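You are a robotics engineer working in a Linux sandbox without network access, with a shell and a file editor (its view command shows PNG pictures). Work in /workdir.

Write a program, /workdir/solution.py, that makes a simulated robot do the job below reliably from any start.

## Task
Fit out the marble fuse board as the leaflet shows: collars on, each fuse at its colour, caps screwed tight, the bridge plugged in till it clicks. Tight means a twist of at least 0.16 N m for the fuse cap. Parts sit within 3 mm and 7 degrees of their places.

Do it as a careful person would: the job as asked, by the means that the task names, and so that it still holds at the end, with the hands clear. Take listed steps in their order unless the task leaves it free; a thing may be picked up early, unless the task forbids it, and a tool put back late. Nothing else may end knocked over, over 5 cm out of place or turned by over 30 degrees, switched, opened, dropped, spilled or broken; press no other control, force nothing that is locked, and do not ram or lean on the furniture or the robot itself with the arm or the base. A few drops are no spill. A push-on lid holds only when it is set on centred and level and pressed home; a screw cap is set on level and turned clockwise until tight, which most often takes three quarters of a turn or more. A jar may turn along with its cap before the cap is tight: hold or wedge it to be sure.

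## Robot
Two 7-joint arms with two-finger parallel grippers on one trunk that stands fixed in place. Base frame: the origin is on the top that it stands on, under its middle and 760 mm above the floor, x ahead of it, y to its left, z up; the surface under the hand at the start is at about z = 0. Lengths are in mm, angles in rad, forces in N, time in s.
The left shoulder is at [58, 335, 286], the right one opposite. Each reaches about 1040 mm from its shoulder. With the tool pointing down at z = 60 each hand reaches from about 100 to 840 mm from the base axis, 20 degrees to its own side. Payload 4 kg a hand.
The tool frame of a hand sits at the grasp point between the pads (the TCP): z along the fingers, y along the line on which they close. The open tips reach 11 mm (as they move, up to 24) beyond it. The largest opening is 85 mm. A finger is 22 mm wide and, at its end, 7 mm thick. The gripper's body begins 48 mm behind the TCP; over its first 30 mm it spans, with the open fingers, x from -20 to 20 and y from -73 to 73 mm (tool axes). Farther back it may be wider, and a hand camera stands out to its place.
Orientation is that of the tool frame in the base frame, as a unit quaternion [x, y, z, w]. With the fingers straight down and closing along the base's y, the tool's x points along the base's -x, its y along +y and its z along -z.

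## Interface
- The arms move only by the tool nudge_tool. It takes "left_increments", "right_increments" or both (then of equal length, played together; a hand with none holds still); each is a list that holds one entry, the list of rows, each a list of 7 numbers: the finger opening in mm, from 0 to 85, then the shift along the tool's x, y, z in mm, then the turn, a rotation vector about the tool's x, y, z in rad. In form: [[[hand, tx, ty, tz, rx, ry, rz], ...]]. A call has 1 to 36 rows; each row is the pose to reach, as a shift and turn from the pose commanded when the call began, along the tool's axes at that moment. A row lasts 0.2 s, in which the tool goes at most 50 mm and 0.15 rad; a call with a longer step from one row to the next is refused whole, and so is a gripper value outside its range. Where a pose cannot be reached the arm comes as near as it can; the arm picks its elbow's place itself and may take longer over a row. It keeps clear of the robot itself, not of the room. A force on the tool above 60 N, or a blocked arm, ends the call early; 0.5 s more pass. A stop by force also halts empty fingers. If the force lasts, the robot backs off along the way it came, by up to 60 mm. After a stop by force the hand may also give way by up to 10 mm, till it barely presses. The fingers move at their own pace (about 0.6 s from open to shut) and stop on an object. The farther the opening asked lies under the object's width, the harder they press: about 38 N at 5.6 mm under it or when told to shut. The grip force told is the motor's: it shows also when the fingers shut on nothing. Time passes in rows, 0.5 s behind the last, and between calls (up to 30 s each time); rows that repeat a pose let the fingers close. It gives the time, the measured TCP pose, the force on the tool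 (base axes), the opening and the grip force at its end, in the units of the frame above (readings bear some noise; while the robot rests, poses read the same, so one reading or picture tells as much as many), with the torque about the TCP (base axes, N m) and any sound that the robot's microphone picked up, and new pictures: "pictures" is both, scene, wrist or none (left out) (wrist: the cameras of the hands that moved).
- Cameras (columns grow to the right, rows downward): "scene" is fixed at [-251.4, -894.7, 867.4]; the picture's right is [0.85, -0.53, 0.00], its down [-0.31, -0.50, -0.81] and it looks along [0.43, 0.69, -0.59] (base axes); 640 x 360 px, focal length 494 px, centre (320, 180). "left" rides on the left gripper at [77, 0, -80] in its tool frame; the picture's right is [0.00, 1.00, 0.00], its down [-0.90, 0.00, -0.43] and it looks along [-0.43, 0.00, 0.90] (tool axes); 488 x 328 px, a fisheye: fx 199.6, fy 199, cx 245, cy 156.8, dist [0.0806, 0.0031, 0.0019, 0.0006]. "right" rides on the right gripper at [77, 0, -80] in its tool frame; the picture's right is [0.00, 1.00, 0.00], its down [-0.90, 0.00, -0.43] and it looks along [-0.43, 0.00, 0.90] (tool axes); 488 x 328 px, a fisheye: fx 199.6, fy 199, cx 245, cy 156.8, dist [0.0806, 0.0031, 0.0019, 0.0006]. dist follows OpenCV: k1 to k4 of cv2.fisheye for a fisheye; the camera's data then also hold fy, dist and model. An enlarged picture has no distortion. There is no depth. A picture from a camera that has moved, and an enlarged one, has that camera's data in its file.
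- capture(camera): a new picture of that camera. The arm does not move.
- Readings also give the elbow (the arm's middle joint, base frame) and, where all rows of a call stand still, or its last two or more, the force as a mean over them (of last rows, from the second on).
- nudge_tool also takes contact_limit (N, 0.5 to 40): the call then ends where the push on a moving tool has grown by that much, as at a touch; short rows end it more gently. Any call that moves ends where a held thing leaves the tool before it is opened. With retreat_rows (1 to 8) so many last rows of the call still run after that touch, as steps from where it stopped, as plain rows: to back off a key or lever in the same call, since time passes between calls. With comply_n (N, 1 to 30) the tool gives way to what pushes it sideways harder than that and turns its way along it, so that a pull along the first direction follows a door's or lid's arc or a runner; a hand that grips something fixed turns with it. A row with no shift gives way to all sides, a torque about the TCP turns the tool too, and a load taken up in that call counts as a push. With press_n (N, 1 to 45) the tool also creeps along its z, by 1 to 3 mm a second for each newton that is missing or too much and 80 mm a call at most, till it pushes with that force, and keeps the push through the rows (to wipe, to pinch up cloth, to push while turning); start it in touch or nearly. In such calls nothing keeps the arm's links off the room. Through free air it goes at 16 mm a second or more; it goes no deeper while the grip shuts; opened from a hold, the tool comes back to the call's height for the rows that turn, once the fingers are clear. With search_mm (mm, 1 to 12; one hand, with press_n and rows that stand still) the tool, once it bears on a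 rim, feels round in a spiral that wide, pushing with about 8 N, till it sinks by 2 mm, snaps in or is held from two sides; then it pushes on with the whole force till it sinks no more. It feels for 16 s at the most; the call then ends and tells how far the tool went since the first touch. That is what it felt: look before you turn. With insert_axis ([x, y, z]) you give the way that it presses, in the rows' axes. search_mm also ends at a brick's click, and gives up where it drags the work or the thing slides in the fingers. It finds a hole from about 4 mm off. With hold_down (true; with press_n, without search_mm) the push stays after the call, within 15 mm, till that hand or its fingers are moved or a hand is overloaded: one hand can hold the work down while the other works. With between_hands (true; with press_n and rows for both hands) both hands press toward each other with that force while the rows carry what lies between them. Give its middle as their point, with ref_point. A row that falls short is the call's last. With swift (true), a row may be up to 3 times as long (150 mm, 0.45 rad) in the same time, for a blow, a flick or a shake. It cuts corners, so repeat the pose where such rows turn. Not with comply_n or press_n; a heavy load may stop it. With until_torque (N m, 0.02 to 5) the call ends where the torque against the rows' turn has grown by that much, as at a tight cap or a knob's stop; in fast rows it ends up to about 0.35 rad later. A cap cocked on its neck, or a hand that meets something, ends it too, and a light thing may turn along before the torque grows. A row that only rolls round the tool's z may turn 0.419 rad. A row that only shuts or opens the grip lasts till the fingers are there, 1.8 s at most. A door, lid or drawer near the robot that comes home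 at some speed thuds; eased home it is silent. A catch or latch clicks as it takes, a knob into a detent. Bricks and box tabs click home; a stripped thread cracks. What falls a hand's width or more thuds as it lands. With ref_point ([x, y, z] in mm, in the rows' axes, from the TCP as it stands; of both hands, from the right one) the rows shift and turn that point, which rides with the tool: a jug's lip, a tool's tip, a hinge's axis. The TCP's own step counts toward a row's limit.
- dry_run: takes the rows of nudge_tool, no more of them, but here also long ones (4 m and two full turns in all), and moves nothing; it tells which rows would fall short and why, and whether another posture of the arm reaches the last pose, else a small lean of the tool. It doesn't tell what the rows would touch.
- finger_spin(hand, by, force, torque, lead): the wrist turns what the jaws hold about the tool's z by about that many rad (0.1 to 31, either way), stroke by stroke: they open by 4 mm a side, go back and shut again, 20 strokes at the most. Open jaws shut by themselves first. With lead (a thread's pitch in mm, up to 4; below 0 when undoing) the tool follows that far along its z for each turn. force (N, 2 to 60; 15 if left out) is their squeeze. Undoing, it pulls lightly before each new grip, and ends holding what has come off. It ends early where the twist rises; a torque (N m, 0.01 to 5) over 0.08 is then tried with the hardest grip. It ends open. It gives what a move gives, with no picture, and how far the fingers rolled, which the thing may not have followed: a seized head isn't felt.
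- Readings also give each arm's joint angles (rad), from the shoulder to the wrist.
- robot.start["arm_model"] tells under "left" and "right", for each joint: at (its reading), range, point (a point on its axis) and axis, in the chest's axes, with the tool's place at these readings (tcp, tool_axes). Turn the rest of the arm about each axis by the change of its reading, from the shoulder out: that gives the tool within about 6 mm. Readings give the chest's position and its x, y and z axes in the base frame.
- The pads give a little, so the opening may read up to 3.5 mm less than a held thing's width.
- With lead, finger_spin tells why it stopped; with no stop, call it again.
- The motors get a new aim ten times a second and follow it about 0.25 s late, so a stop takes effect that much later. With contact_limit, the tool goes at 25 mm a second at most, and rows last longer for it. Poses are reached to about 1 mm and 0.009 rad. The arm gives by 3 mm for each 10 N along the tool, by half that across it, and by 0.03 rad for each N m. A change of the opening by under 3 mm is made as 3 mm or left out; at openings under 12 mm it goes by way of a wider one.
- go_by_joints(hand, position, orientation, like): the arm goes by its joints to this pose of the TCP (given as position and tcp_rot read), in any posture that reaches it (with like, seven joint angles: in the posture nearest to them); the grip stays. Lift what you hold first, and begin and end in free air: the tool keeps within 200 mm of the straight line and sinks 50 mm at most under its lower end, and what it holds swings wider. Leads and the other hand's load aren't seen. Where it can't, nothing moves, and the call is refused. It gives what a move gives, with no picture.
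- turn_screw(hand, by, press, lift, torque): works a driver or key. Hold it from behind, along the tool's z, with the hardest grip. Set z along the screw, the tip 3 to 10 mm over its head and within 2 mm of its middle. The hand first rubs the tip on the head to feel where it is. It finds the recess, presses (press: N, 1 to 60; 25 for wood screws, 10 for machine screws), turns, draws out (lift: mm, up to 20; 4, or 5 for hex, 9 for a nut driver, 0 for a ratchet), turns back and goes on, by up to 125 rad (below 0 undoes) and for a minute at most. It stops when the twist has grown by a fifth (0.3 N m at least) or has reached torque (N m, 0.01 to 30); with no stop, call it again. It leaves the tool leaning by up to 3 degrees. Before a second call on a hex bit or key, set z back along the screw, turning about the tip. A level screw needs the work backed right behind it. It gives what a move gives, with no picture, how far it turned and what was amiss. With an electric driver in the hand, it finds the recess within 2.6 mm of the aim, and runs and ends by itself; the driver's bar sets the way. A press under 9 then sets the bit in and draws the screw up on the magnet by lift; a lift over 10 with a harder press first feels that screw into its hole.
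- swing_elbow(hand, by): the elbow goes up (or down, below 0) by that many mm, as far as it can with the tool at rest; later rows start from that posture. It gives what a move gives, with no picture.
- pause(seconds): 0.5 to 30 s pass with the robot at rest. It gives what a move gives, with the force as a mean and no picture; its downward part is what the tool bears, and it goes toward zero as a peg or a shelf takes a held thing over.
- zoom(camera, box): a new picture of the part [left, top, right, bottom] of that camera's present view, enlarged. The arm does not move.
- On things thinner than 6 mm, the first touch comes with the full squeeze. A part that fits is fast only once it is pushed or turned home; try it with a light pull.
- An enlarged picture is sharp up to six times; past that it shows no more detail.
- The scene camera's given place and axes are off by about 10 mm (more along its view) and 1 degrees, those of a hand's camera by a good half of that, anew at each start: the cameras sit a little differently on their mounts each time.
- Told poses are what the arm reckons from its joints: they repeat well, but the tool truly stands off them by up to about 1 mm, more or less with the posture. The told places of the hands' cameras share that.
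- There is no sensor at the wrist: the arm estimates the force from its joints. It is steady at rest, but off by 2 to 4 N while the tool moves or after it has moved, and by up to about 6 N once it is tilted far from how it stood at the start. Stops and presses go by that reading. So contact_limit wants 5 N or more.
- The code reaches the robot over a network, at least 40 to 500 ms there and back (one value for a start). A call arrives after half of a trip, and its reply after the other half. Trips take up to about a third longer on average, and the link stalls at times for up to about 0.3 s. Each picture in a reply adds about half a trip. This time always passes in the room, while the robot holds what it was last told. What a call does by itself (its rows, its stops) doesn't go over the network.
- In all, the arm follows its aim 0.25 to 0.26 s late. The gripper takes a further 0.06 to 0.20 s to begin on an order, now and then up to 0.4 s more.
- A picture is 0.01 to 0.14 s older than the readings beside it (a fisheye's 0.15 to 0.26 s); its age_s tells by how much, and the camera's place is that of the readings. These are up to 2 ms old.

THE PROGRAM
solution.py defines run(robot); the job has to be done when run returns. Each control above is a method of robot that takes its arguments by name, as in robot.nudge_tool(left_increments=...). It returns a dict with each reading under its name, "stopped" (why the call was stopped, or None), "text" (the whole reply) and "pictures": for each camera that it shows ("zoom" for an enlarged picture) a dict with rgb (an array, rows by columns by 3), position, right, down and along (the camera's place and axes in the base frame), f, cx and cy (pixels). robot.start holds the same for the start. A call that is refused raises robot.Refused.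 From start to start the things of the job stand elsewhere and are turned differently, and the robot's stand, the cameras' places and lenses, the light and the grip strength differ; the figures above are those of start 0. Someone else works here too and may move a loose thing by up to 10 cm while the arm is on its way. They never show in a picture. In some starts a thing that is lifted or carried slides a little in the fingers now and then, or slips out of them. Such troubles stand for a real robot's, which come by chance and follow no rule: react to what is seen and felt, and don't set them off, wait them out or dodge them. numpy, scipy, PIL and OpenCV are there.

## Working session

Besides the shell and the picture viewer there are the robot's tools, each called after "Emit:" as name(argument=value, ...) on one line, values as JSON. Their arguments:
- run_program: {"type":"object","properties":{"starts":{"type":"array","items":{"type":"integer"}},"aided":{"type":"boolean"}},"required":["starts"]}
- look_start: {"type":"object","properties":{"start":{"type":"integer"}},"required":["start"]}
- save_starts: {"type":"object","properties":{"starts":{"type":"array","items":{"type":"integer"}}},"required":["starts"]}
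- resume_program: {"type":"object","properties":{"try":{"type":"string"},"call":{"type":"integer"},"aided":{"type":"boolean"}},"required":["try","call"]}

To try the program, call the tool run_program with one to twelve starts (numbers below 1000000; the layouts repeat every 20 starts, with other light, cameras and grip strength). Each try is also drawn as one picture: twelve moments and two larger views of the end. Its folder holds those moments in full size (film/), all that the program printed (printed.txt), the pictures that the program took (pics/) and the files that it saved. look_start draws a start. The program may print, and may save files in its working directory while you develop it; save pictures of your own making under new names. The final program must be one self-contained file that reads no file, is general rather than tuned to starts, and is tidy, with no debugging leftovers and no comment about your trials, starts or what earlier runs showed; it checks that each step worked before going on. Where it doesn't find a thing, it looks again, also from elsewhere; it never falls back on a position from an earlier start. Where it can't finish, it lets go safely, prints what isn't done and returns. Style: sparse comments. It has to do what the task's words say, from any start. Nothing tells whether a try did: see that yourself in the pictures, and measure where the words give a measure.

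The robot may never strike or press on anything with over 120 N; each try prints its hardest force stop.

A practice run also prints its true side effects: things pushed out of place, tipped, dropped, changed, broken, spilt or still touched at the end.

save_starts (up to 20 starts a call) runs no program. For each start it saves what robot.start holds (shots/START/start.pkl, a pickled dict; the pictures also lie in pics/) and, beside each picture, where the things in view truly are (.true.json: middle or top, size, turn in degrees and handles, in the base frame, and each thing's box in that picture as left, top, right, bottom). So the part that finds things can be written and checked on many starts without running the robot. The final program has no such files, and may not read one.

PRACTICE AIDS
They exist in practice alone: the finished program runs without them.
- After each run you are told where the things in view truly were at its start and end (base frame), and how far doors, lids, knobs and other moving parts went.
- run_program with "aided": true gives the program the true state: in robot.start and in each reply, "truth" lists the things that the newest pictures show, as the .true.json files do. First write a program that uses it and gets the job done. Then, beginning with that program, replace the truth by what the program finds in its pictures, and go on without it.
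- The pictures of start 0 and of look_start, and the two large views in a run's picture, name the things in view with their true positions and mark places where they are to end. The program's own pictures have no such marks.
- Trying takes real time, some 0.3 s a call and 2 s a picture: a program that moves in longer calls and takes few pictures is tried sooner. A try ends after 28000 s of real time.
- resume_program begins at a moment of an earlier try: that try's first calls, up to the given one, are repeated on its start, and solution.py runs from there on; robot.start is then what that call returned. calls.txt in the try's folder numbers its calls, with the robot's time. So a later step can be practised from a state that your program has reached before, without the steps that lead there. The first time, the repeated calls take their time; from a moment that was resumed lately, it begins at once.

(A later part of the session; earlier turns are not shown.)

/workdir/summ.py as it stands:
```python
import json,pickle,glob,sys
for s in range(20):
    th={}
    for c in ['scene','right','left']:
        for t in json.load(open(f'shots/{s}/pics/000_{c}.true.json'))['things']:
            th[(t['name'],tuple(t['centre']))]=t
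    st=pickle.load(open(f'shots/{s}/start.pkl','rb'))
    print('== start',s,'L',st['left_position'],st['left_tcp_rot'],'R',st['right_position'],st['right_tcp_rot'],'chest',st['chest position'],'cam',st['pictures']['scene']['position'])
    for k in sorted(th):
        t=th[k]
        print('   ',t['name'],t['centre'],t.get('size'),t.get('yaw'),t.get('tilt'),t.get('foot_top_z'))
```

```bash
cd /workdir; cat dev/t_near.py dev/t_dims2.py dev/t_find.py dev/t_board.py dev/dims.py; python3 summ.py | head -150
```

```text
exec(open('/workdir/dev/load.py').read())
import collections
tag=sys.argv[1]; R=collections.defaultdict(list); cases=[]
for run in RUNS+RUNS2:
    S,cams=views_of(run); sc=Scene(ROBOT); sc.board=S[0]['board']; sc.plates=true_plates(S)
    for n,s in enumerate(S):
        if not s['tag'].startswith(tag): continue
        name=s['tag'].split(' ',1)[1]; kind=KIND[name]
        t=min([t for t in s['truth'] if t['name']==name],key=lambda t:norm(np.array(t['centre'])-s['aim']))
        se=Search(s['view'],sc); F=se.parts([kind],np.array(t['centre'])+[5,-4,0],30)
        if not F: print(run[-2:],n,kind,'MISS',t['tilt']); continue
        f=se.settle(kind,F[0].pose); tl=np.degrees(np.arccos(np.clip(f.pose[2,2],-1,1))); e=f.middle-t['centre']
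        if kind=='collar': tl=min(tl,180-tl); t['tilt']=min(t['tilt'],180-t['tilt'])
        R[kind[-4:]].append([*e,tl-t['tilt'],f.score]); cases.append((run,n,kind,f.pose,t))
        if norm(e)>3.5 or abs(tl-t['tilt'])>6 or f.score<.45: print(run[-2:],n,kind,e.round(1),'tilt %d/%d'%(tl,t['tilt']),'%.2f'%f.score)
for k,v in R.items(): v=np.array(v); print(k,len(v),'median',np.median(v,0),'mad',1.5*np.median(np.abs(v-np.median(v,0)),0))
pickle.dump(cases,open('/workdir/dev/cases_%s.pkl'%tag,'wb'))
exec(open('/workdir/dev/load.py').read()); exec(open('/workdir/dev/dims.py').read())
import inspect
def collar(R=25,rb=19,ch=1.3,s1=23.8,s0=20.3):
    return Solid(tube(DARK,(0,ch),R,bore=rb),tube(GLOSS,(ch,18-ch),R,bore=rb),tube(DARK,(18-ch,18),R,bore=rb),tube(SHEEN,(18,18.05),s1,bore=s0),tube(SHEEN,(-.05,0),s1,bore=s0))
def fuse(f=4,fz=6,t0=6,tz=12,R=11,b0=27,b1=45,wz=47,c=8.5,d=6,wr=10.5):
    return Solid(tube(BRASS, (0, fz), f), tube(WHITE, (fz, tz), (t0, R)), tube(WHITE, (tz, b0), R), tube(GREEN, (b0, b1), R), tube(WHITE, (b1, wz), (R,wr)), tube(BRASS, (wz, 50), c), tube(GREEN, (50, 50.1), d), pitch=1.5)
def cap(sr=15.3,sb=13.3,sz=12,R=18.6,R0=18,lz=16,tz=32,tr=17.5,w=5.7):
    return Solid(tube(BRASS, (0, sz), sr, bore=sb), tube(WHITE, (sz, lz), (R0,R), bore=12.5),tube(WHITE, (lz, tz), R, bore=12.5), tube(WHITE, (tz, 36), (R, tr)), tube(GLASS, (36, 36.05), w))
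def bridge(L=20,W=9,z0=14,z1=42,bev=2.5,px=9.5,pr=2.5,p0=0.5):
    return Solid(box(DARK, (-L, L), (-W, W), (z0, z1), bevel=bev), *[tube(BRASS, (p0, z0), pr, at=(x, 0)) for x in (-px, px)], pitch=1.5)
CS=pickle.load(open('dev/cases_near.pkl','rb'))+pickle.load(open('dev/cases_far.pkl','rb'))
cache={}
def get(run):
    if run not in cache:
        S,_=views_of(run); cache[run]=S
        for s in S: s['pic']=None; s['view'].rgb=s['view'].rgb.astype(np.float16)
    return cache[run]
ims=[]
for name,make,kind in (('collar',collar,'collar'),('fuse',fuse,'green fuse'),('cap',cap,'cap'),('bridge',bridge,'bridge')):
    cases=[]; P={k:v.default for k,v in inspect.signature(make).parameters.items()}
    for run,n,k,pose,t in CS:
        if k!=kind or run.endswith('35') and k!='cap' and k!='bridge' or min(abs(t['tilt']-a) for a in (0,90,180))>1.5: continue
        S=get(run); s=S[n]
        if s['tag'].startswith('far') and t['tilt']<45 and (len(cases)>24 or kind=='cap' and n%2): continue
        up=np.abs(pose[2,:3]).argmax(); mid=apply(pose,MODELS[k].middle)
        pose=nudged(shift(*mid),np.r_[np.array(t['centre'])-mid,np.cross(pose[:3,up]*np.sign(pose[2,up]),Z)])@pose
        v=s['view']; import copy; v=copy.copy(v); v.rgb=v.rgb.astype(np.float32)
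        cases.append(dict(views=[v],pose=pose,others=true_plates(S),doubt=[2,2,.05,.002,.002,.1],t=t))
    print(name,len(cases)); P=refine(make,P,cases,4,sig=0.5)
    pick=sorted(cases,key=lambda c:(-c['t']['tilt'],-c['views'][0].f/norm(c['views'][0].eye-c['pose'][:3,3])))
    ims+=[draw(c['views'][0],[(make(**P),c['pose'])],c['others'],crop=330) for c in (pick[0],pick[1],pick[-1],[c for c in pick if c['t']['tilt']<45][0],[c for c in pick if c['t']['tilt']<45][1])]
mont(ims,5)
exec(open('/workdir/dev/load.py').read())
for run in RUNS:
    S,cams=views_of(run)
    sc=Scene(ROBOT); sc.board=S[0]['board']; TP=true_plates(S); print(run[-2:],end=' ')
    for s in S[:2]:
        for sup,(solid,p) in find_plates(s['view'],sc.things()):
            sc.plates.append((solid,p)); q=[x for x in TP if x[0] is solid]
            E=inv(q[0][1])@p if q else np.eye(4); bad=norm(E[:2,3])>6 or norm(rotvec(E))>.1
            cs=sorted([block_contrast(s['view'],so,p@turn(Z*h)) for so in PLATES for h in (0,np.pi)])[::-1]
            print('P%d%s %.1f/%.1f'%(PLATES.index(solid),'BAD'*bool(bad),cs[0],cs[1]),end=' ')
    t=time.time()
    for s in S[:2]:
        T=true_parts(s); FF=Search(s['view'],sc).parts(MODELS)
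        for kind in MODELS:
            F=[f for f in FF if f.kind==kind]; tt=[x for x in T if x[0]==kind and (x[2]['centre'][1]>sc.board[1,3])==(s['hand']=='left')]
            out=[]
            for _,p,x in tt:
                m=[f for f in F if norm(f.middle-x['centre'])<15]
                if not m: out.append('MISS(tilt %d)'%x['tilt']); continue
                F.remove(m[0]); tl=np.degrees(np.arccos(np.clip(m[0].pose[2,2],-1,1))); e=norm((m[0].middle-x['centre'])[:2])
                out.append('%d'%(100*m[0].score)+('(e%.0f)'%e if e>3 else '')+('(TILT %d/%d)'%(tl,x['tilt']) if abs(tl-x['tilt'])>20 else ''))
            out+=['F%d@%d,%d'%(100*f.score,*f.middle[:2]) for f in F]
            if out: print('',kind[:3],*out,end='')
    print('  %.1fs'%(time.time()-t))
exec(open('/workdir/dev/load.py').read())
C={}
for run in RUNS+RUNS2:
    S,cams=views_of(run,False); B0=true_board(S)
    for h in HANDS:
        Q=[s for s in S if (s['tag']=='board' or s['tag'].startswith(('placed','board done'))) and s['hand']==h]; V=[s['view'] for s in Q]; cam=cams[h]
        O=[(MODELS[k],p) for k,p,t in true_parts(Q[-1]) if p is not None]
        px,st,_=V[0].surface(BOARD,B0,O,40); cam.white=np.median(V[0].colours(px[st==WHITE]),0)
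        B,sup=fit(BOARD,B0,V,O,[5,5,.3,.002,.002,.05],reach=16,mount_doubt=[6,6,6,.012,.012,.012])
        cam.white=np.median(np.concatenate([v.colours(p[s==WHITE]) for v in V for p,s,_ in [v.surface(BOARD,B,O,40)]]),0)
        D=inv(cam.told)@cam.mount; E=inv(B0)@B
        one=[ (inv(B)@fit(BOARD,B,[v],O,[5,5,5,.05,.05,.05],reach=3)[0]) for v in V]
        print(run[-7:],h[0],'sup %.2f'%sup,'mount',D[:3,3].round(1),np.degrees(rotvec(D)),'board',E[:3,3].round(1),np.degrees(rotvec(E))[2].round(1),'res',np.abs([o[:3,3] for o in one]).max(0).round(1),np.abs([np.degrees(rotvec(o)) for o in one]).max().round(2))
        C[run,h]=(cam.mount,cam.white,B)
pickle.dump(C,open('/workdir/dev/cal.pkl','wb'))
def refine(make,P,cases,iters=4,free=None,blur=(1.0,0.6,0.4,0.3,0.3,0.3),sig=1.5):
    # cases: dict(views, pose, others, doubt, axes)
    P=dict(P); names=free or list(P)
    for it in range(iters):
        S=make(**P); SP=[make(**{**P,n:P[n]+1e-4}) for n in names]
        H=np.eye(len(names))/sig**2; g=np.zeros(len(names)); sups=[]
        for c in cases:
            c['pose'],sup=fit(S,c.get('anchor',c['pose']),c['views'],c['others'],c['doubt'],c.get('axes'),reach=c.get('reach',2)); sups.append(sup)
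            A=np.diag(1/np.array(c['doubt'],float)**2); Bm=np.zeros((6,len(names))); ga=np.zeros(6)
            frame=shift(*apply(c['pose'],S.middle))
            if c.get('axes') is not None: frame[:3,:3]=c['axes'][:3,:3]
            for v in c['views']:
                e=Edges(v,S,c['pose'],c['others'],2.5)
                if e.count<6: continue
                off,w=e.match(c['pose'],blur[it]); w=w*min(1,60/e.count)/(0.25*e.scale+.3)**2
                J=e.slopes(c['pose'],frame); K=np.zeros((e.count,len(names)))
                sv=Edges.search; Edges.search=lambda *a:None
                for k,s in enumerate(SP):
                    e2=Edges(v,s,c['pose'],c['others'],2.5)
                    if e2.count==e.count:
                        d=np.sum((e2.start-e.start)*e.normal,1)/1e-4; K[:,k]=np.where(np.abs(d)<20*e.scale,d,0)
                Edges.search=sv
                A+=J.T*w@J; Bm+=J.T*w@K; ga+=J.T*w@off; H+=K.T*w@K; g+=K.T*w@off
            H-=Bm.T@inv(A)@Bm
            if 'anchor' not in c: g-=Bm.T@inv(A)@ga
        d=np.linalg.solve(H,g)
        for n,x in zip(names,d): P[n]+=x
        print(it,'sup %.3f'%np.mean(sups),'step %.2f'%np.abs(d).max())
    sd=np.sqrt(np.diag(inv(H)))
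    print(', '.join('%s=%.2f(%.2f)'%(n,P[n],s) for n,s in zip(names,sd)))
    return P
== start 0 L [475.4, 263.1, 296.5] [0.0, 1.0, 0.0, 0.0] R [368.0, -78.9, 353.3] [0.0, 1.0, 0.001, 0.001] chest [0.1, -0.1, 285.8] cam [-251.4 -894.7  867.4]
    blue fuse [300.0, 365.0, 35.0] [22.0, 22.0, 50.0] -90.0 0 [10.0, 60.0]
    coffee mill crank [600.0, 36.0, 237.0] None None None None
    fuse board leaflet [584.0, -157.0, 133.0] [420.0, 193.0, 265.0] -89.0 0 [0.0, 265.0]
    fuse cap [188.0, -328.0, 28.0] [38.0, 38.0, 36.0] -70.0 0 [10.0, 46.0]
    fuse cap [225.0, -230.0, 28.0] [38.0, 38.0, 36.0] -90.0 0 [10.0, 46.0]
    fuse cap [282.0, -205.0, 28.0] [38.0, 38.0, 36.0] 88.0 0 [10.0, 46.0]
    fuse rack [260.0, 290.0, 16.0] [230.0, 150.0, 32.0] -90.0 0 [0.0, 32.0]
    green fuse [300.0, 290.0, 35.0] [22.0, 22.0, 50.0] -90.0 0 [10.0, 60.0]
    marble fuse board [257.0, 17.0, 30.0] [214.0, 150.0, 60.0] -87.0 0 [0.0, 60.0]
    nutcracker [463.0, 448.0, 29.0] [90.0, 345.0, 58.0] -90.0 0 [0.0, 59.0]
    nutcracker lever [603.0, 448.0, 200.0] None None None None
    red fuse [300.0, 215.0, 35.0] [22.0, 22.0, 50.0] -90.0 0 [10.0, 60.0]
    socket collar [209.0, 183.0, 19.0] [50.0, 50.0, 18.0] -104.0 0 [10.0, 28.0]
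    socket collar [225.0, 290.0, 19.0] [50.0, 50.0, 18.0] -90.0 0 [10.0, 28.0]
    socket collar [225.0, 365.0, 19.0] [50.0, 50.0, 18.0] -90.0 0 [10.0, 28.0]
    two pin bridge [304.0, -374.0, 9.0] [40.0, 18.0, 42.0] -139.0 90 [0.0, 18.0]
== start 1 L [443.9, 442.6, 301.8] [0.0, 1.0, 0.0, 0.0] R [374.0, -41.1, 287.8] [0.0, 1.0, 0.0, 0.0] chest [-0.1, -0.1, 285.8] cam [ -94.8 -670.  1130.7]
    blue fuse [350.0, 415.0, 35.0] [22.0, 22.0, 50.0] -90.0 0 [10.0, 60.0]
    cap board [304.0, -178.0, 13.0] [230.0, 150.0, 26.0] -89.0 0 [0.0, 26.0]
    coffee mill crank [650.0, 86.0, 237.0] None None None None
    crisper box [475.0, 656.0, 86.0] [200.0, 400.0, 170.0] -90.0 0 [0.0, 173.0]
    fuse cap [239.0, -175.0, 28.0] [38.0, 38.0, 36.0] -89.0 0 [10.0, 46.0]
    fuse cap [247.0, -104.0, 28.0] [38.0, 38.0, 36.0] 131.0 0 [10.0, 46.0]
    fuse cap [252.0, -349.0, 18.0] [38.0, 38.0, 36.0] 43.0 0 [0.0, 36.0]
    green fuse [350.0, 340.0, 35.0] [22.0, 22.0, 50.0] -90.0 0 [10.0, 60.0]
    marble fuse board [310.0, 80.0, 30.0] [214.0, 150.0, 60.0] -90.0 0 [0.0, 60.0]
    nutcracker [513.0, 498.0, 29.0] [90.0, 345.0, 58.0] -90.0 0 [0.0, 59.0]
    nutcracker lever [652.0, 498.0, 200.0] None None None None
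    red fuse [350.0, 265.0, 35.0] [22.0, 22.0, 50.0] -90.0 0 [10.0, 60.0]
    socket collar [257.0, 451.0, 19.0] [50.0, 50.0, 18.0] 144.0 0 [10.0, 28.0]
    socket collar [275.0, 265.0, 19.0] [50.0, 50.0, 18.0] -90.0 0 [10.0, 28.0]
    socket collar [275.0, 340.0, 19.0] [50.0, 50.0, 18.0] -90.0 0 [10.0, 28.0]
    two pin bridge [341.0, -329.0, 9.0] [40.0, 18.0, 42.0] -53.0 90 [0.0, 18.0]
== start 2 L [385.9, 249.4, 334.2] [0.001, 1.0, 0.0, 0.001] R [366.6, -84.7, 340.6] [-0.001, 1.0, 0.0, 0.0] chest [0.0, 0.2, 285.9] cam [ 105.2 -783.6  637.6]
    blue fuse [300.0, 365.0, 35.0] [22.0, 22.0, 50.0] -90.0 0 [10.0, 60.0]
    cap board [260.0, -230.0, 13.0] [230.0, 150.0, 26.0] -90.0 0 [0.0, 26.0]
    coffee mill crank [600.0, 36.0, 237.0] None None None None
    fuse board leaflet [597.0, -159.0, 133.0] [420.0, 193.0, 265.0] -87.0 0 [0.0, 265.0]
    fuse cap [194.0, -206.0, 28.0] [38.0, 38.0, 36.0] 162.0 0 [10.0, 46.0]
    fuse cap [209.0, -427.0, 18.0] [38.0, 38.0, 36.0] -50.0 180 [0.0, 36.0]
    fuse cap [268.0, -233.0, 28.0] [38.0, 38.0, 36.0] 36.0 0 [10.0, 46.0]
    fuse rack [260.0, 290.0, 16.0] [230.0, 150.0, 32.0] -90.0 0 [0.0, 32.0]
    green fuse [300.0, 290.0, 35.0] [22.0, 22.0, 50.0] -90.0 0 [10.0, 60.0]
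    marble fuse board [281.0, 25.0, 30.0] [214.0, 150.0, 60.0] 80.0 0 [0.0, 60.0]
    nutcracker lever [603.0, 448.0, 200.0] None None None None
    red fuse [300.0, 215.0, 35.0] [22.0, 22.0, 50.0] -90.0 0 [10.0, 60.0]
    socket collar [202.0, 219.0, 19.0] [50.0, 50.0, 18.0] 12.0 0 [10.0, 28.0]
    socket collar [225.0, 290.0, 19.0] [50.0, 50.0, 18.0] -90.0 0 [10.0, 28.0]
    socket collar [225.0, 365.0, 19.0] [50.0, 50.0, 18.0] -90.0 0 [10.0, 28.0]
    two pin bridge [284.0, -376.0, 9.0] [40.0, 18.0, 42.0] 78.0 90 [0.0, 18.0]
== start 3 L [474.7, 264.8, 283.6] [0.0, 1.0, 0.0, 0.0] R [429.4, -164.8, 340.4] [-0.001, 1.0, -0.001, -0.001] chest [-0.0, -0.2, 286.0] cam [ 236.4 -811.5  790. ]
    blue fuse [350.0, 315.0, 35.0] [22.0, 22.0, 50.0] -90.0 0 [10.0, 60.0]
    coffee mill crank [650.0, -14.0, 237.0] None None None None
    crisper box [475.0, 556.0, 86.0] [200.0, 400.0, 170.0] -90.0 0 [0.0, 173.0]
    fuse cap [248.0, -382.0, 28.0] [38.0, 38.0, 36.0] -179.0 0 [10.0, 46.0]
    fuse cap [271.0, -238.0, 28.0] [38.0, 38.0, 36.0] 47.0 0 [10.0, 46.0]
    fuse cap [332.0, -298.0, 28.0] [38.0, 38.0, 36.0] 4.0 0 [10.0, 46.0]
    fuse rack [310.0, 240.0, 16.0] [230.0, 150.0, 32.0] -90.0 0 [0.0, 32.0]
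    green fuse [416.0, 211.0, 11.0] [22.0, 22.0, 50.0] 92.0 90 [-4.0, 26.0]
    marble fuse board [352.0, -17.0, 30.0] [214.0, 150.0, 60.0] 85.0 0 [0.0, 60.0]
    nutcracker [513.0, 398.0, 29.0] [90.0, 345.0, 58.0] -90.0 0 [0.0, 59.0]
    nutcracker lever [652.0, 398.0, 200.0] None None None None
    red fuse [350.0, 165.0, 35.0] [22.0, 22.0, 50.0] -90.0 0 [10.0, 60.0]
    socket collar [271.0, 325.0, 19.0] [50.0, 50.0, 18.0] 25.0 0 [10.0, 28.0]
    socket collar [275.0, 165.0, 19.0] [50.0, 50.0, 18.0] -90.0 0 [10.0, 28.0]
    socket collar [275.0, 240.0, 19.0] [50.0, 50.0, 18.0] -90.0 0 [10.0, 28.0]
    two pin bridge [350.0, -355.0, 33.0] [40.0, 18.0, 42.0] -90.0 0 [12.0, 54.0]
== start 4 L [439.0, 320.9, 267.2] [-0.001, 1.0, -0.001, 0.001] R [456.9, -54.1, 252.2] [0.001, 1.0, 0.0, 0.0] chest [-0.0, -0.1, 285.8] cam [-332.8 -436.5  850. ]
    blue fuse [206.0, 345.0, 35.0] [22.0, 22.0, 50.0] 43.0 0 [10.0, 60.0]
    coffee mill crank [550.0, 36.0, 237.0] None None None None
    fuse board leaflet [537.0, -290.0, 133.0] [420.0, 193.0, 265.0] -94.0 0 [0.0, 265.0]
    fuse cap [139.0, -243.0, 28.0] [38.0, 38.0, 36.0] 30.0 0 [10.0, 46.0]
    fuse cap [175.0, -155.0, 28.0] [38.0, 38.0, 36.0] -90.0 0 [10.0, 46.0]
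    fuse cap [198.0, -400.0, 18.0] [38.0, 38.0, 36.0] 48.0 0 [0.0, 36.0]
    fuse rack [210.0, 290.0, 16.0] [230.0, 150.0, 32.0] -90.0 0 [0.0, 32.0]
    green fuse [250.0, 290.0, 35.0] [22.0, 22.0, 50.0] -90.0 0 [10.0, 60.0]
    marble fuse board [211.0, 20.0, 30.0] [214.0, 150.0, 60.0] -96.0 0 [0.0, 60.0]
    nutcracker [413.0, 448.0, 29.0] [90.0, 345.0, 58.0] -90.0 0 [0.0, 59.0]
    nutcracker lever [552.0, 448.0, 200.0] None None None None
    red fuse [250.0, 215.0, 35.0] [22.0, 22.0, 50.0] -90.0 0 [10.0, 60.0]
    socket collar [175.0, 215.0, 19.0] [50.0, 50.0, 18.0] -90.0 0 [10.0, 28.0]
    socket collar [175.0, 290.0, 19.0] [50.0, 50.0, 18.0] -90.0 0 [10.0, 28.0]
    socket collar [176.0, 402.0, 19.0] [50.0, 50.0, 18.0] -177.0 0 [10.0, 28.0]
    two pin bridge [214.0, -288.0, 19.0] [40.0, 18.0, 42.0] -13.0 90 [10.0, 28.0]
== start 5 L [483.8, 317.8, 333.8] [-0.001, 1.0, 0.0, 0.001] R [443.7, -120.3, 287.6] [0.003, 1.0, 0.002, -0.001] chest [-0.3, 0.0, 285.8] cam [ -128.4 -1001.2  1540.6]
    blue fuse [350.0, 365.0, 35.0] [22.0, 22.0, 50.0] -90.0 0 [10.0, 60.0]
    cap board [310.0, -230.0, 13.0] [230.0, 150.0, 26.0] -90.0 0 [0.0, 26.0]
    coffee mill crank [650.0, 36.0, 237.0] None None None None
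    fuse board leaflet [638.0, -297.0, 133.0] [420.0, 193.0, 265.0] -83.0 0 [0.0, 265.0]
    fuse cap [249.0, -129.0, 28.0] [38.0, 38.0, 36.0] -163.0 0 [10.0, 46.0]
    fuse cap [317.0, -305.0, 28.0] [38.0, 38.0, 36.0] 134.0 0 [10.0, 46.0]
    fuse cap [326.0, -227.0, 28.0] [38.0, 38.0, 36.0] 162.0 0 [10.0, 46.0]
    green fuse [350.0, 290.0, 35.0] [22.0, 22.0, 50.0] -90.0 0 [10.0, 60.0]
    marble fuse board [329.0, 50.0, 30.0] [214.0, 150.0, 60.0] -8.0 0 [0.0, 60.0]
    nutcracker [513.0, 448.0, 29.0] [90.0, 345.0, 58.0] -90.0 0 [0.0, 59.0]
    nutcracker lever [652.0, 448.0, 200.0] None None None None
    red fuse [350.0, 215.0, 35.0] [22.0, 22.0, 50.0] -90.0 0 [10.0, 60.0]
    socket collar [275.0, 290.0, 19.0] [50.0, 50.0, 18.0] -90.0 0 [10.0, 28.0]
    socket collar [299.0, 218.0, 19.0] [50.0, 50.0, 18.0] 180.0 0 [10.0, 28.0]
    socket collar [300.0, 370.0, 19.0] [50.0, 50.0, 18.0] -5.0 0 [10.0, 28.0]
    two pin bridge [368.0, -374.0, 9.0] [40.0, 18.0, 42.0] -173.0 90 [0.0, 18.0]
== start 6 L [395.7, 234.3, 324.1] [0.0, 1.0, 0.0, 0.0] R [456.3, -56.0, 266.3] [0.001, 1.0, 0.0, 0.0] chest [-0.2, -0.1, 285.8] cam [ -398.5 -1209.   1204.7]
    blue fuse [350.0, 365.0, 35.0] [22.0, 22.0, 50.0] -90.0 0 [10.0, 60.0]
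    cap board [306.0, -239.0, 13.0] [230.0, 150.0, 26.0] -92.0 0 [0.0, 26.0]
    coffee mill crank [650.0, 36.0, 237.0] None None None None
    fuse board leaflet [635.0, -319.0, 133.0] [420.0, 193.0, 265.0] -91.0 0 [0.0, 265.0]
    fuse cap [247.0, -329.0, 28.0] [38.0, 38.0, 36.0] 180.0 0 [10.0, 46.0]
    fuse cap [271.0, -238.0, 28.0] [38.0, 38.0, 36.0] -92.0 0 [10.0, 46.0]
    fuse cap [294.0, -153.0, 28.0] [38.0, 38.0, 36.0] 124.0 0 [10.0, 46.0]
    fuse rack [310.0, 290.0, 16.0] [230.0, 150.0, 32.0] -90.0 0 [0.0, 32.0]
    green fuse [350.0, 290.0, 35.0] [22.0, 22.0, 50.0] -90.0 0 [10.0, 60.0]
    marble fuse board [354.0, 23.0, 30.0] [214.0, 150.0, 60.0] -178.0 0 [0.0, 60.0]
    nutcracker lever [653.0, 448.0, 200.0] None None None None
    red fuse [350.0, 215.0, 35.0] [22.0, 22.0, 50.0] -90.0 0 [10.0, 60.0]
    socket collar [275.0, 215.0, 19.0] [50.0, 50.0, 18.0] -90.0 0 [10.0, 28.0]
    socket collar [275.0, 290.0, 19.0] [50.0, 50.0, 18.0] -90.0 0 [10.0, 28.0]
    socket collar [275.0, 365.0, 19.0] [50.0, 50.0, 18.0] -90.0 0 [10.0, 28.0]
    two pin bridge [316.0, -380.0, 13.0] [40.0, 18.0, 42.0] 135.0 80 [-2.0, 29.0]
== start 7 L [456.6, 295.0, 261.0] [0.0, 1.0, 0.0, 0.0] R [446.5, -110.0, 276.2] [0.001, 1.0, 0.0, 0.001] chest [0.0, -0.0, 285.8] cam [-457.8 1165.5 1224.1]
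    blue fuse [300.0, 365.0, 35.0] [22.0, 22.0, 50.0] -90.0 0 [10.0, 60.0]
    coffee mill crank [600.0, 36.0, 237.0] None None None None
    fuse board leaflet [581.0, -302.0, 133.0] [420.0, 193.0, 265.0] -93.0 0 [0.0, 265.0]
    fuse cap [200.0, -336.0, 28.0] [38.0, 38.0, 36.0] 88.0 0 [10.0, 46.0]
    fuse cap [218.0, -142.0, 28.0] [38.0, 38.0, 36.0] -77.0 0 [10.0, 46.0]
    fuse cap [250.0, -225.0, 28.0] [38.0, 38.0, 36.0] 43.0 0 [10.0, 46.0]
    fuse rack [260.0, 290.0, 16.0] [230.0, 150.0, 32.0] -90.0 0 [0.0, 32.0]
    green fuse [330.0, 318.0, 35.0] [22.0, 22.0, 50.0] 27.0 0 [10.0, 60.0]
    marble fuse board [259.0, 20.0, 30.0] [214.0, 150.0, 60.0] -92.0 0 [0.0, 60.0]
    nutcracker [463.0, 448.0, 29.0] [90.0, 345.0, 58.0] -90.0 0 [0.0, 59.0]
    nutcracker lever [602.0, 448.0, 200.0] None None None None
    red fuse [300.0, 215.0, 35.0] [22.0, 22.0, 50.0] -90.0 0 [10.0, 60.0]
    socket collar [211.0, 398.0, 19.0] [50.0, 50.0, 18.0] -146.0 0 [10.0, 28.0]
    socket collar [239.0, 298.0, 19.0] [50.0, 50.0, 18.0] -170.0 0 [10.0, 28.0]
    socket collar [240.0, 193.0, 19.0] [50.0, 50.0, 18.0] -146.0 0 [10.0, 28.0]
    two pin bridge [282.0, -382.0, 9.0] [40.0, 18.0, 42.0] -176.0 90 [0.0, 18.0]
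== start 8 L [412.6, 354.0, 317.3] [0.0, 1.0, 0.0, 0.001] R [446.4, -110.7, 278.2] [-0.001, 1.0, 0.001, 0.0] chest [-0.1, 0.1, 285.8] cam [-196.6 -775.4 1095.1]
    blue fuse [300.0, 365.0, 35.0] [22.0, 22.0, 50.0] -90.0 0 [10.0, 60.0]
    coffee mill crank [600.0, 36.0, 237.0] None None None None
    fuse board leaflet [603.0, -272.0, 133.0] [420.0, 193.0, 265.0] -95.0 0 [0.0, 265.0]
    fuse cap [190.0, -322.0, 28.0] [38.0, 38.0, 36.0] -89.0 0 [10.0, 46.0]
    fuse cap [273.0, -139.0, 28.0] [38.0, 38.0, 36.0] -67.0 0 [10.0, 46.0]
    fuse cap [280.0, -232.0, 28.0] [38.0, 38.0, 36.0] 75.0 0 [10.0, 46.0]
    fuse rack [260.0, 290.0, 16.0] [230.0, 150.0, 32.0] -90.0 0 [0.0, 32.0]
    green fuse [300.0, 290.0, 35.0] [22.0, 22.0, 50.0] -90.0 0 [10.0, 60.0]
    marble fuse board [303.0, 37.0, 30.0] [214.0, 150.0, 60.0] 72.0 0 [0.0, 60.0]
    nutcracker [463.0, 448.0, 29.0] [90.0, 345.0, 58.0] -90.0 0 [0.0, 59.0]
    nutcracker lever [603.0, 448.0, 200.0] None None None None
    red fuse [300.0, 215.0, 35.0] [22.0, 22.0, 50.0] -90.0 0 [10.0, 60.0]
    socket collar [200.0, 436.0, 9.0] [50.0, 50.0, 18.0] -155.0 0 [0.0, 18.0]Traceback (most recent call last):
  File "/workdir/summ.py", line 11, in <module>
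    print('   ',t['name'],t['centre'],t.get('size'),t.get('yaw'),t.get('tilt'),t.get('foot_top_z'))
    ~~~~~^^^^^^^^^^^^^^^^^^^^^^^^^^^^^^^^^^^^^^^^^^^^^^^^^^^^^^^^^^^^^^^^^^^^^^^^^^^^^^^^^^^^^^^^^^
BrokenPipeError: [Errno 32] Broken pipe
```

View /workdir/start0/pics/000_scene.png

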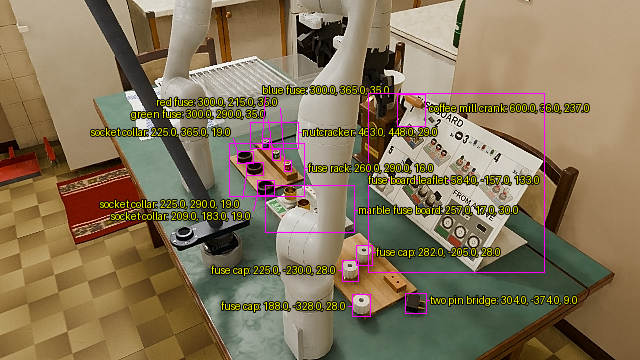

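```bash
cd /workdir; grep -l MOVED runs/*/log.txt; grep -h "left the tool" runs/*/log.txt | head; sed -n 1,28p runs/009_start35/log.txt | cut -c1-260; echo ...; grep -n -A60 "^CAP" runs/009_start35/log.txt | cut -c1-330 | sed -n 1,110p
```

```text
runs/009_start15/log.txt
runs/009_start55/log.txt
  line left {} pos [234.6 188.9 106.9] err [ -1.4   6.6 -37.8] F [2.2, 0.6, -0.1] T [-0.32, 0.21, -0.3] w 0.0 16.7 dt 1.1 stopped in row 3 (left hand): the held thing left the tool; the commanded pose is now the measured one
     TEXT ["left joints allow a turn about the tool's z of: [2.443, -6.283]", 'stops so far: 3, the hardest at 78 N', 'stopped in row 3 (left hand): the held thing left the tool; the commanded pose is now the measured one']
  line left {} pos [277.7 230.2 171.4] err [  1.3  -0.3 -29.8] F [0.0, -0.9, -0.8] T [0.13, 0.04, -0.02] w 0.0 17.0 dt 0.9 stopped in row 3 (left hand): the held thing left the tool; the commanded pose is now the measured one
     TEXT ["left joints allow a turn about the tool's z of: [2.269, -5.76]", 'stops so far: 2, the hardest at 86 N', 'stopped in row 3 (left hand): the held thing left the tool; the commanded pose is now the measured one']
  line left {} pos [268.2 150.9 102.6] err [ -0.4   0.7 -44.7] F [0.3, -0.6, -1.1] T [0.09, 0.03, 0.01] w 0.0 22.5 dt 1.2 stopped in row 3 (left hand): the held thing left the tool; the commanded pose is now the measured one
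     TEXT ["left joints allow a turn about the tool's z of: [2.269, -6.283]", 'stops so far: 3, the hardest at 86 N', 'stopped in row 3 (left hand): the held thing left the tool; the commanded pose is now the measured one']
/workdir/runs/009_start35
variant 1
COLLAR [275.0, 315.0, 19.0] [308.8  45.1   0. ]
travel left [305. 315. 114.] rows 6 dt 1.9 err [ 0.3 -0.1  0.4] 0.003 sw 0.55 0.82 q [-0.771  0.808 -1.257  2.136  0.693  1.143  2.227]
  line left {} pos [287.  314.2  56.6] err [-0.3 -0.8 -0.3] F [-1.4, 0.0, 0.2] T [0.03, -0.31, 0.24] w 66.5 0.1 dt 1.1 None
     TEXT ["left joints allow a turn about the tool's z of: [1.571, -6.283]"]
  line left {} pos [281.2 316.2  37.9] err [-0.1  1.2  0.1] F [-1.4, -1.8, -1.1] T [0.26, -0.24, 0.16] w 66.5 0.2 dt 1.0 None
     TEXT ["left joints allow a turn about the tool's z of: [1.571, -6.283]"]
  grip left 0 -> 50.0 33.7 F [-1.0, -2.0, -0.7] 5.6
  line left {} pos [281.6 315.7 128.5] err [ 0.3 -0.5  0.6] F [-0.9, 0.0, -1.1] T [-0.06, -0.01, -0.06] w 50.0 33.9 dt 1.4 None
     TEXT ["left joints allow a turn about the tool's z of: [1.571, -6.283]"]
travel left [316.  47.  98.] rows 7 dt 2.7 err [-1.  -0.5  0.7] 0.005 sw 0.55 0.76 q [ 0.005  0.873 -1.044  1.85   0.555  0.97   1.587]
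  line left {} pos [315.9  47.2  97.5] err [-0.4  0.2 -0.3] F [-0.9, -0.4, -2.0] T [0.09, -0.19, -0.06] w 50.0 33.3 dt 1.5 None
     TEXT ["left joints allow a turn about the tool's z of: [2.094, -6.283]"]
    truth socket collar [310.0, 45.0, 79.0] -72.0 0 [69.0, 88.0]
  line left {'contact_limit': 8} pos [316.5  46.6  63.9] err [ 0.2 -0.4 11.1] F [-1.7, -0.6, 0.2] T [0.24, -0.33, 0.02] w 50.0 33.7 dt 2.5 stopped in row 5 (left hand): the force on the tool changed by as much as was asked; the commanded pose now lies on the r
     TEXT ["left joints allow a turn about the tool's z of: [2.094, -6.283]", "stopped in row 5 (left hand): the force on the tool changed by as much as was asked; the commanded pose now lies on the row's line, as far along as the tool got"]
    truth socket collar [310.0, 45.0, 45.0] -73.0 0 [36.0, 54.0]
  grip left 60 -> 60.0 0.0 F [-1.9, -0.6, 0.0] 14.7
  line left {} pos [340.   54.6 140.8] err [0.6 0.4 0.7] F [-0.8, 1.0, -1.2] T [-0.17, -0.23, 0.04] w 60.0 0.1 dt 1.2 None
     TEXT ["left joints allow a turn about the tool's z of: [2.094, -6.283]"]
    truth socket collar [310.0, 45.0, 45.0] -73.0 0 [36.0, 54.0]
COLLAR [275.0, 240.0, 19.0] [325.5 -21.9   0. ]
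travel left [304. 249. 114.] rows 5 dt 1.8 err [ 0.6 -0.1  0.3] 0.005 sw 0.55 0.74 q [-0.621  0.749 -1.18   2.138  0.564  0.995  1.937]
  line left {} pos [286.4 243.3  57.3] err [-0.3 -0.3  0.4] F [-1.5, 0.0, -0.9] T [0.02, -0.29, 0.16] w 66.0 0.1 dt 1.3 None
     TEXT ["left joints allow a turn about the tool's z of: [2.094, -6.283]"]
  line left {} pos [281.5 241.5  38.1] err [ 0.4 -0.4  0.3] F [-1.4, 0.1, -0.6] T [0.04, -0.33, 0.2] w 66.0 0.0 dt 1.1 None
     TEXT ["left joints allow a turn about the tool's z of: [2.094, -6.283]"]
...
133:CAP [325.0, -230.0, 28.0] [308.8  45.1   0. ]
134-travel right [ 356. -230.  130.] rows 5 dt 1.8 err [ 0.3  0.4 -0. ] 0.005 sw -0.3 -0.35 q [-0.187  0.557 -0.616  1.932  0.225  1.035  2.597]
135-  line right {} pos [ 337.7 -230.8   72.7] err [-0.1 -0.8  0. ] F [0.1, -0.9, 0.3] T [0.15, -0.06, -0.24] w 54.4 0.1 dt 1.2 None
136-     TEXT ["right joints allow a turn about the tool's z of: [6.283, -1.571]"]
137-  line right {} pos [ 332.2 -229.7   53.7] err [0.3 0.3 0.1] F [-0.3, -0.6, 0.9] T [0.02, -0.18, -0.11] w 54.4 0.2 dt 1.2 None
138-     TEXT ["right joints allow a turn about the tool's z of: [6.283, -1.571]"]
139-  grip right 0 -> 38.1 33.8 F [-0.3, -0.7, 1.2] 100.6
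140-  line right {} pos [ 332.4 -229.7  143.8] err [0.4 0.1 0.2] F [0.4, -0.6, -1.3] T [0.07, 0.26, -0.21] w 38.1 33.7 dt 1.1 None
141-     TEXT ["right joints allow a turn about the tool's z of: [6.283, -1.571]"]
142-travel right [317.  45. 132.] rows 7 dt 2.0 err [0.8 0.6 0.5] 0.007 sw -0.3 -0.44 q [ 0.471  0.759 -0.607  1.532  0.178  1.133  2.082]
143-  line right {} pos [316.6  44.2 131.2] err [-0.6 -0.9 -0.4] F [-1.0, -1.8, -0.6] T [0.14, -0.25, -0.15] w 38.1 34.2 dt 0.8 None
144-     TEXT ["right joints allow a turn about the tool's z of: [6.109, -1.745]"]
145-    truth socket collar [310.0, 45.0, 45.0] -73.0 0 [36.0, 54.0]
146-    truth green fuse [311.0, 45.0, 53.0] -72.0 0 [28.0, 78.0]
147-    truth fuse cap [310.0, 45.0, 106.0] 177.0 0 [88.0, 124.0]
148-  line right {'contact_limit': 8} pos [318.   44.5 102.9] err [ 0.8 -0.6 11.3] F [-0.8, -0.4, 2.3] T [0.14, -0.19, -0.19] w 37.6 33.7 dt 2.2 stopped in row 4 (right hand): the force on the tool changed by as much as was asked; the commanded pose now lies on the row's line, as far along as the tool got
149-     TEXT ["right joints allow a turn about the tool's z of: [6.109, -1.745]", "stopped in row 4 (right hand): the force on the tool changed by as much as was asked; the commanded pose now lies on the row's line, as far along as the tool got"]
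150-    truth socket collar [310.0, 45.0, 45.0] -73.0 0 [36.0, 54.0]
151-    truth green fuse [312.0, 45.0, 53.0] -76.0 0 [28.0, 78.0]
152-    truth fuse cap [311.0, 45.0, 77.0] 175.0 0 [59.0, 95.0]
153-  grip right 52 -> 51.7 0.1 F [-0.1, -0.3, 1.6] 107.8
154-  line right {} pos [341.6  44.5 179.7] err [ 1.1 -0.6  0.5] F [0.0, -0.7, -1.0] T [0.15, -0.03, -0.19] w 51.7 0.0 dt 1.2 None
155-     TEXT ["right joints allow a turn about the tool's z of: [6.109, -1.745]"]
156-    truth socket collar [310.0, 45.0, 45.0] -73.0 0 [36.0, 54.0]
157-    truth green fuse [312.0, 45.0, 53.0] -76.0 0 [28.0, 78.0]
158-    truth fuse cap [311.0, 45.0, 77.0] 175.0 0 [59.0, 95.0]
159-  line right {} pos [308.4  45.8 140.8] err [-0.4  0.7  0.5] F [0.8, -0.7, 0.0] T [-0.03, 0.11, 0.03] w 51.7 0.1 dt 1.2 None
160-     TEXT ["right joints allow a turn about the tool's z of: [6.283, -1.92]"]
161-  line right {} pos [308.2  44.3  99.3] err [-0.6 -0.8 -1. ] F [0.3, -0.1, 0.5] T [-0.04, 0.03, 0.02] w 51.7 0.1 dt 1.6 None
162-     TEXT ["right joints allow a turn about the tool's z of: [6.283, -1.92]"]
163-  grip right 0 -> 37.6 33.5 F [0.3, -0.1, 0.6] 113.3
164-  spin [310.9  44.1  93.8] -0.401 [0.1, -0.2, -2.0] [-0.01, 0.01, -0.01] 56.8 50.0 None
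165-     TEXT ['fingers rolled: 12.008', 'strokes: 5'] ['left_mean force', 'right_mean force', 'fingers rolled', 'strokes']
166-    truth socket collar [311.0, 45.0, 45.0] -73.0 0 [36.0, 54.0]
167-    truth green fuse [312.0, 45.0, 53.0] -76.0 0 [28.0, 78.0]
168-    truth fuse cap [311.0, 45.0, 70.0] -153.0 0 [52.0, 88.0]
169-  spin [311.8  44.4  90.6] -0.761 [-0.6, -0.9, -0.4] [0.12, -0.14, -0.12] 55.9 41.4 the twist at the wrist rose to the torque asked for
170-     TEXT ['fingers rolled: 6.667', 'strokes: 5', 'stopped: the twist at the wrist rose to the torque asked for'] ['left_mean force', 'right_mean force', 'fingers rolled', 'strokes']
171-    truth socket collar [311.0, 45.0, 45.0] -73.0 0 [36.0, 54.0]
172-    truth green fuse [312.0, 45.0, 53.0] -76.0 0 [28.0, 78.0]
173-    truth fuse cap [311.0, 45.0, 66.0] 175.0 0 [48.0, 84.0]
174-  grip right 52 -> 52.0 0.0 F [-0.6, -0.9, -0.3] 206.1
175-  line right {} pos [312.8  44.5 171.4] err [-0.3 -0.2  0.8] F [0.3, 0.3, -1.2] T [-0.1, 0.03, -0.19] w 52.0 0.1 dt 1.1 None
176-     TEXT ["right joints allow a turn about the tool's z of: [3.142, -4.887]"]
177-    truth socket collar [311.0, 45.0, 45.0] -73.0 0 [36.0, 54.0]
178-    truth green fuse [312.0, 45.0, 53.0] -76.0 0 [28.0, 78.0]
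179-    truth fuse cap [311.0, 45.0, 66.0] 175.0 0 [48.0, 84.0]
180:CAP [251.0, -313.0, 28.0] [325.5 -21.9   0. ]
181-travel right [ 280. -304.  130.] rows 24 dt 6.1 err [-0.4 -0.3  0.4] 0.004 sw 0.3 0.41 q [ 0.916  0.452  0.997  2.241 -0.325  0.96  -2.525]
182-  line right {} pos [ 262.4 -309.1   72.4] err [-0.8  0.1 -0.3] F [1.6, -0.7, 0.8] T [0.12, 0.16, -0.08] w 54.7 0.1 dt 1.1 None
183-     TEXT ["right joints allow a turn about the tool's z of: [1.745, -6.283]"]
184-  line right {} pos [ 257.9 -310.7   53.8] err [0.3 0.3 0.2] F [0.8, -1.0, 1.1] T [0.19, 0.11, -0.1] w 55.3 0.1 dt 1.0 None
185-     TEXT ["right joints allow a turn about the tool's z of: [1.745, -6.283]"]
186-  grip right 0 -> 38.1 33.9 F [1.2, -0.8, 1.1] 217.0
187-  line right {} pos [ 258.2 -311.1  144.5] err [ 0.4 -0.5  0.6] F [-0.2, 0.2, -1.1] T [-0.18, 0.13, -0.06] w 38.1 33.6 dt 1.3 None
188-     TEXT ["right joints allow a turn about the tool's z of: [1.92, -6.283]"]
189-travel right [331. -16. 132.] rows 8 dt 2.2 err [-1.2  1.3  0.3] 0.001 sw 0.55 0.46 q [ 1.293  0.744  0.719  1.585 -0.405  1.295 -2.714]
190-  line right {} pos [332.1 -17.2 131.8] err [ 0.8 -0.7  0.2] F [0.9, -0.4, -1.2] T [-0.13, 0.11, -0.23] w 38.1 33.8 dt 0.8 None
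191-     TEXT ["right joints allow a turn about the tool's z of: [1.047, -6.283]"]
192-    truth socket collar [327.0, -22.0, 45.0] -73.0 0 [36.0, 54.0]
193-    truth red fuse [328.0, -22.0, 53.0] -73.0 0 [28.0, 78.0]
194-    truth fuse cap [327.0, -23.0, 106.0] -96.0 0 [88.0, 124.0]
195-  line right {'contact_limit': 8} pos [331.7 -17.2 103.4] err [ 0.4 -0.7 11.8] F [0.7, -0.2, 0.6] T [-0.01, -0.03, -0.19] w 38.1 33.4 dt 2.2 stopped in row 5 (right hand): the force on the tool changed by as much as was asked; the commanded pose now lies on the row's line, as far along as the tool got
196-     TEXT ["right joints allow a turn about the tool's z of: [1.047, -6.283]", "stopped in row 5 (right hand): the force on the tool changed by as much as was asked; the commanded pose now lies on the row's line, as far along as the tool got"]
197-    truth socket collar [327.0, -22.0, 45.0] -73.0 0 [36.0, 54.0]
198-    truth red fuse [327.0, -22.0, 53.0] -73.0 5 [27.0, 79.0]
199-    truth fuse cap [326.0, -23.0, 78.0] -96.0 1 [59.0, 96.0]
200-  grip right 52 -> 52.0 0.1 F [0.3, -0.7, 0.4] 224.6
201-  line right {} pos [346.4   0.9 180.4] err [ 0.1 -0.5  0.6] F [-0.1, 1.0, -0.7] T [-0.2, -0.03, -0.04] w 52.0 0.0 dt 1.1 None
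202-     TEXT ["right joints allow a turn about the tool's z of: [0.873, -6.283]"]
203-    truth socket collar [327.0, -22.0, 45.0] -73.0 0 [36.0, 54.0]
204-    truth red fuse [328.0, -21.0, 53.0] -72.0 0 [28.0, 78.0]
205-    truth fuse cap [328.0, -21.0, 77.0] -97.0 0 [59.0, 95.0]
206-  line right {} pos [325.2 -21.2 141.4] err [-0.3  0.7  0.1] F [0.4, -1.1, -0.1] T [0.1, 0.14, -0.06] w 52.0 0.1 dt 2.3 None
207-     TEXT ["right joints allow a turn about the tool's z of: [0.175, -6.283]"]
208-  line right {} pos [325.1 -22.4 100.4] err [-0.4 -0.5 -0.9] F [-0.9, -0.2, 0.4] T [-0.08, -0.17, 0.02] w 52.0 0.0 dt 1.6 None
209-     TEXT ["right joints allow a turn about the tool's z of: [0.175, -6.283]"]
210-  grip right 0 -> 37.6 33.8 F [-1.7, 2.3, 0.0] 231.0
211-  spin [327.6 -21.9  94.4] -2.758 [-0.2, -0.9, 0.0] [0.11, 0.04, -0.07] 56.4 59.8 None
212-     TEXT ['fingers rolled: 12.008', 'strokes: 5'] ['left_mean force', 'right_mean force', 'fingers rolled', 'strokes']
213-    truth socket collar [327.0, -22.0, 45.0] -73.0 0 [36.0, 54.0]
214-    truth red fuse [328.0, -21.0, 53.0] -72.0 0 [28.0, 78.0]
215-    truth fuse cap [328.0, -21.0, 70.0] -65.0 0 [52.0, 88.0]
216-  spin [327.4 -21.7  90.4] -0.871 [-0.4, -1.2, 0.1] [0.09, -0.07, -0.19] 55.9 51.7 the twist at the wrist rose to the torque asked for
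217-     TEXT ['fingers rolled: 6.859', 'strokes: 5', 'stopped: the twist at the wrist rose to the torque asked for'] ['left_mean force', 'right_mean force', 'fingers rolled', 'strokes']
218-    truth socket collar [327.0, -22.0, 45.0] -73.0 0 [36.0, 54.0]
219-    truth red fuse [328.0, -21.0, 53.0] -72.0 0 [28.0, 78.0]
220-    truth fuse cap [328.0, -21.0, 66.0] -96.0 0 [48.0, 84.0]
221-  grip right 52 -> 52.0 0.0 F [-0.3, -1.2, 0.1] 343.9
222-  line right {} pos [327.6 -22.7 171.3] err [ 0.1 -0.5  0.9] F [0.1, -0.5, -1.0] T [0.1, 0.12, -0.12] w 52.0 0.1 dt 1.3 None
223-     TEXT ["right joints allow a turn about the tool's z of: [3.142, -5.236]"]
224-    truth socket collar [327.0, -22.0, 45.0] -73.0 0 [36.0, 54.0]
225-    truth red fuse [328.0, -21.0, 53.0] -72.0 0 [28.0, 78.0]
226-    truth fuse cap [328.0, -21.0, 66.0] -96.0 0 [48.0, 84.0]
227:CAP [281.0, -391.0, 28.0] [342.2 -88.8   0. ]
228-travel right [ 310. -382.  130.] rows 22 dt 5.7 err [0.4 0.9 0. ] 0.006 sw 0.3 0.46 q [ 0.66   0.515  1.007  2.161 -0.305  0.969 -2.299]
229-  line right {} pos [ 293.6 -387.7   72.2] err [ 0.4 -0.5 -0.5] F [-0.1, 0.3, 1.1] T [-0.01, -0.07, 0.01] w 54.7 0.1 dt 1.2 None
230-     TEXT ["right joints allow a turn about the tool's z of: [1.92, -6.283]"]
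231-  line right {} pos [ 287.4 -388.6   53.7] err [-0.2  0.4  0.1] F [0.8, 0.0, 0.0] T [0.1, 0.12, 0.02] w 54.7 0.1 dt 1.0 None
232-     TEXT ["right joints allow a turn about the tool's z of: [1.92, -6.283]"]
233-  grip right 0 -> 37.6 33.7 F [0.7, 0.0, -0.2] 354.6
234-  line right {} pos [ 287.6 -389.1  144.4] err [ 0.6 -0.4 -0.3] F [-0.3, -1.0, -1.5] T [-0.04, 0.0, -0.24] w 37.6 34.2 dt 1.1 None
235-     TEXT ["right joints allow a turn about the tool's z of: [2.094, -6.283]"]
236-travel right [349. -85. 132.] rows 8 dt 2.2 err [-0.4  0.3 -0.1] 0.007 sw 0.55 0.5 q [ 1.192  0.709  0.82   1.716 -0.466  1.269 -2.749]
237-  line right {} pos [349.2 -85.  132. ] err [-0.2 -0.1  0.4] F [0.2, -1.5, -1.6] T [0.09, 0.1, -0.13] w 37.6 33.2 dt 0.8 None
238-     TEXT ["right joints allow a turn about the tool's z of: [0.873, -6.283]"]
239-    truth socket collar [344.0, -88.0, 45.0] -65.0 0 [36.0, 54.0]
240-    truth blue fuse [344.0, -88.0, 53.0] -74.0 0 [28.0, 78.0]
241-    truth fuse cap [343.0, -89.0, 106.0] 43.0 1 [88.0, 125.0]
242-  line right {'contact_limit': 8} pos [349.5 -84.3 102.7] err [ 0.1  0.6 11.1] F [-0.7, -0.3, 0.8] T [0.06, 0.06, -0.03] w 36.7 34.1 dt 2.2 stopped in row 5 (right hand): the force on the tool changed by as much as was asked; the commanded pose now lies on the row's line, as far along as the tool got
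```

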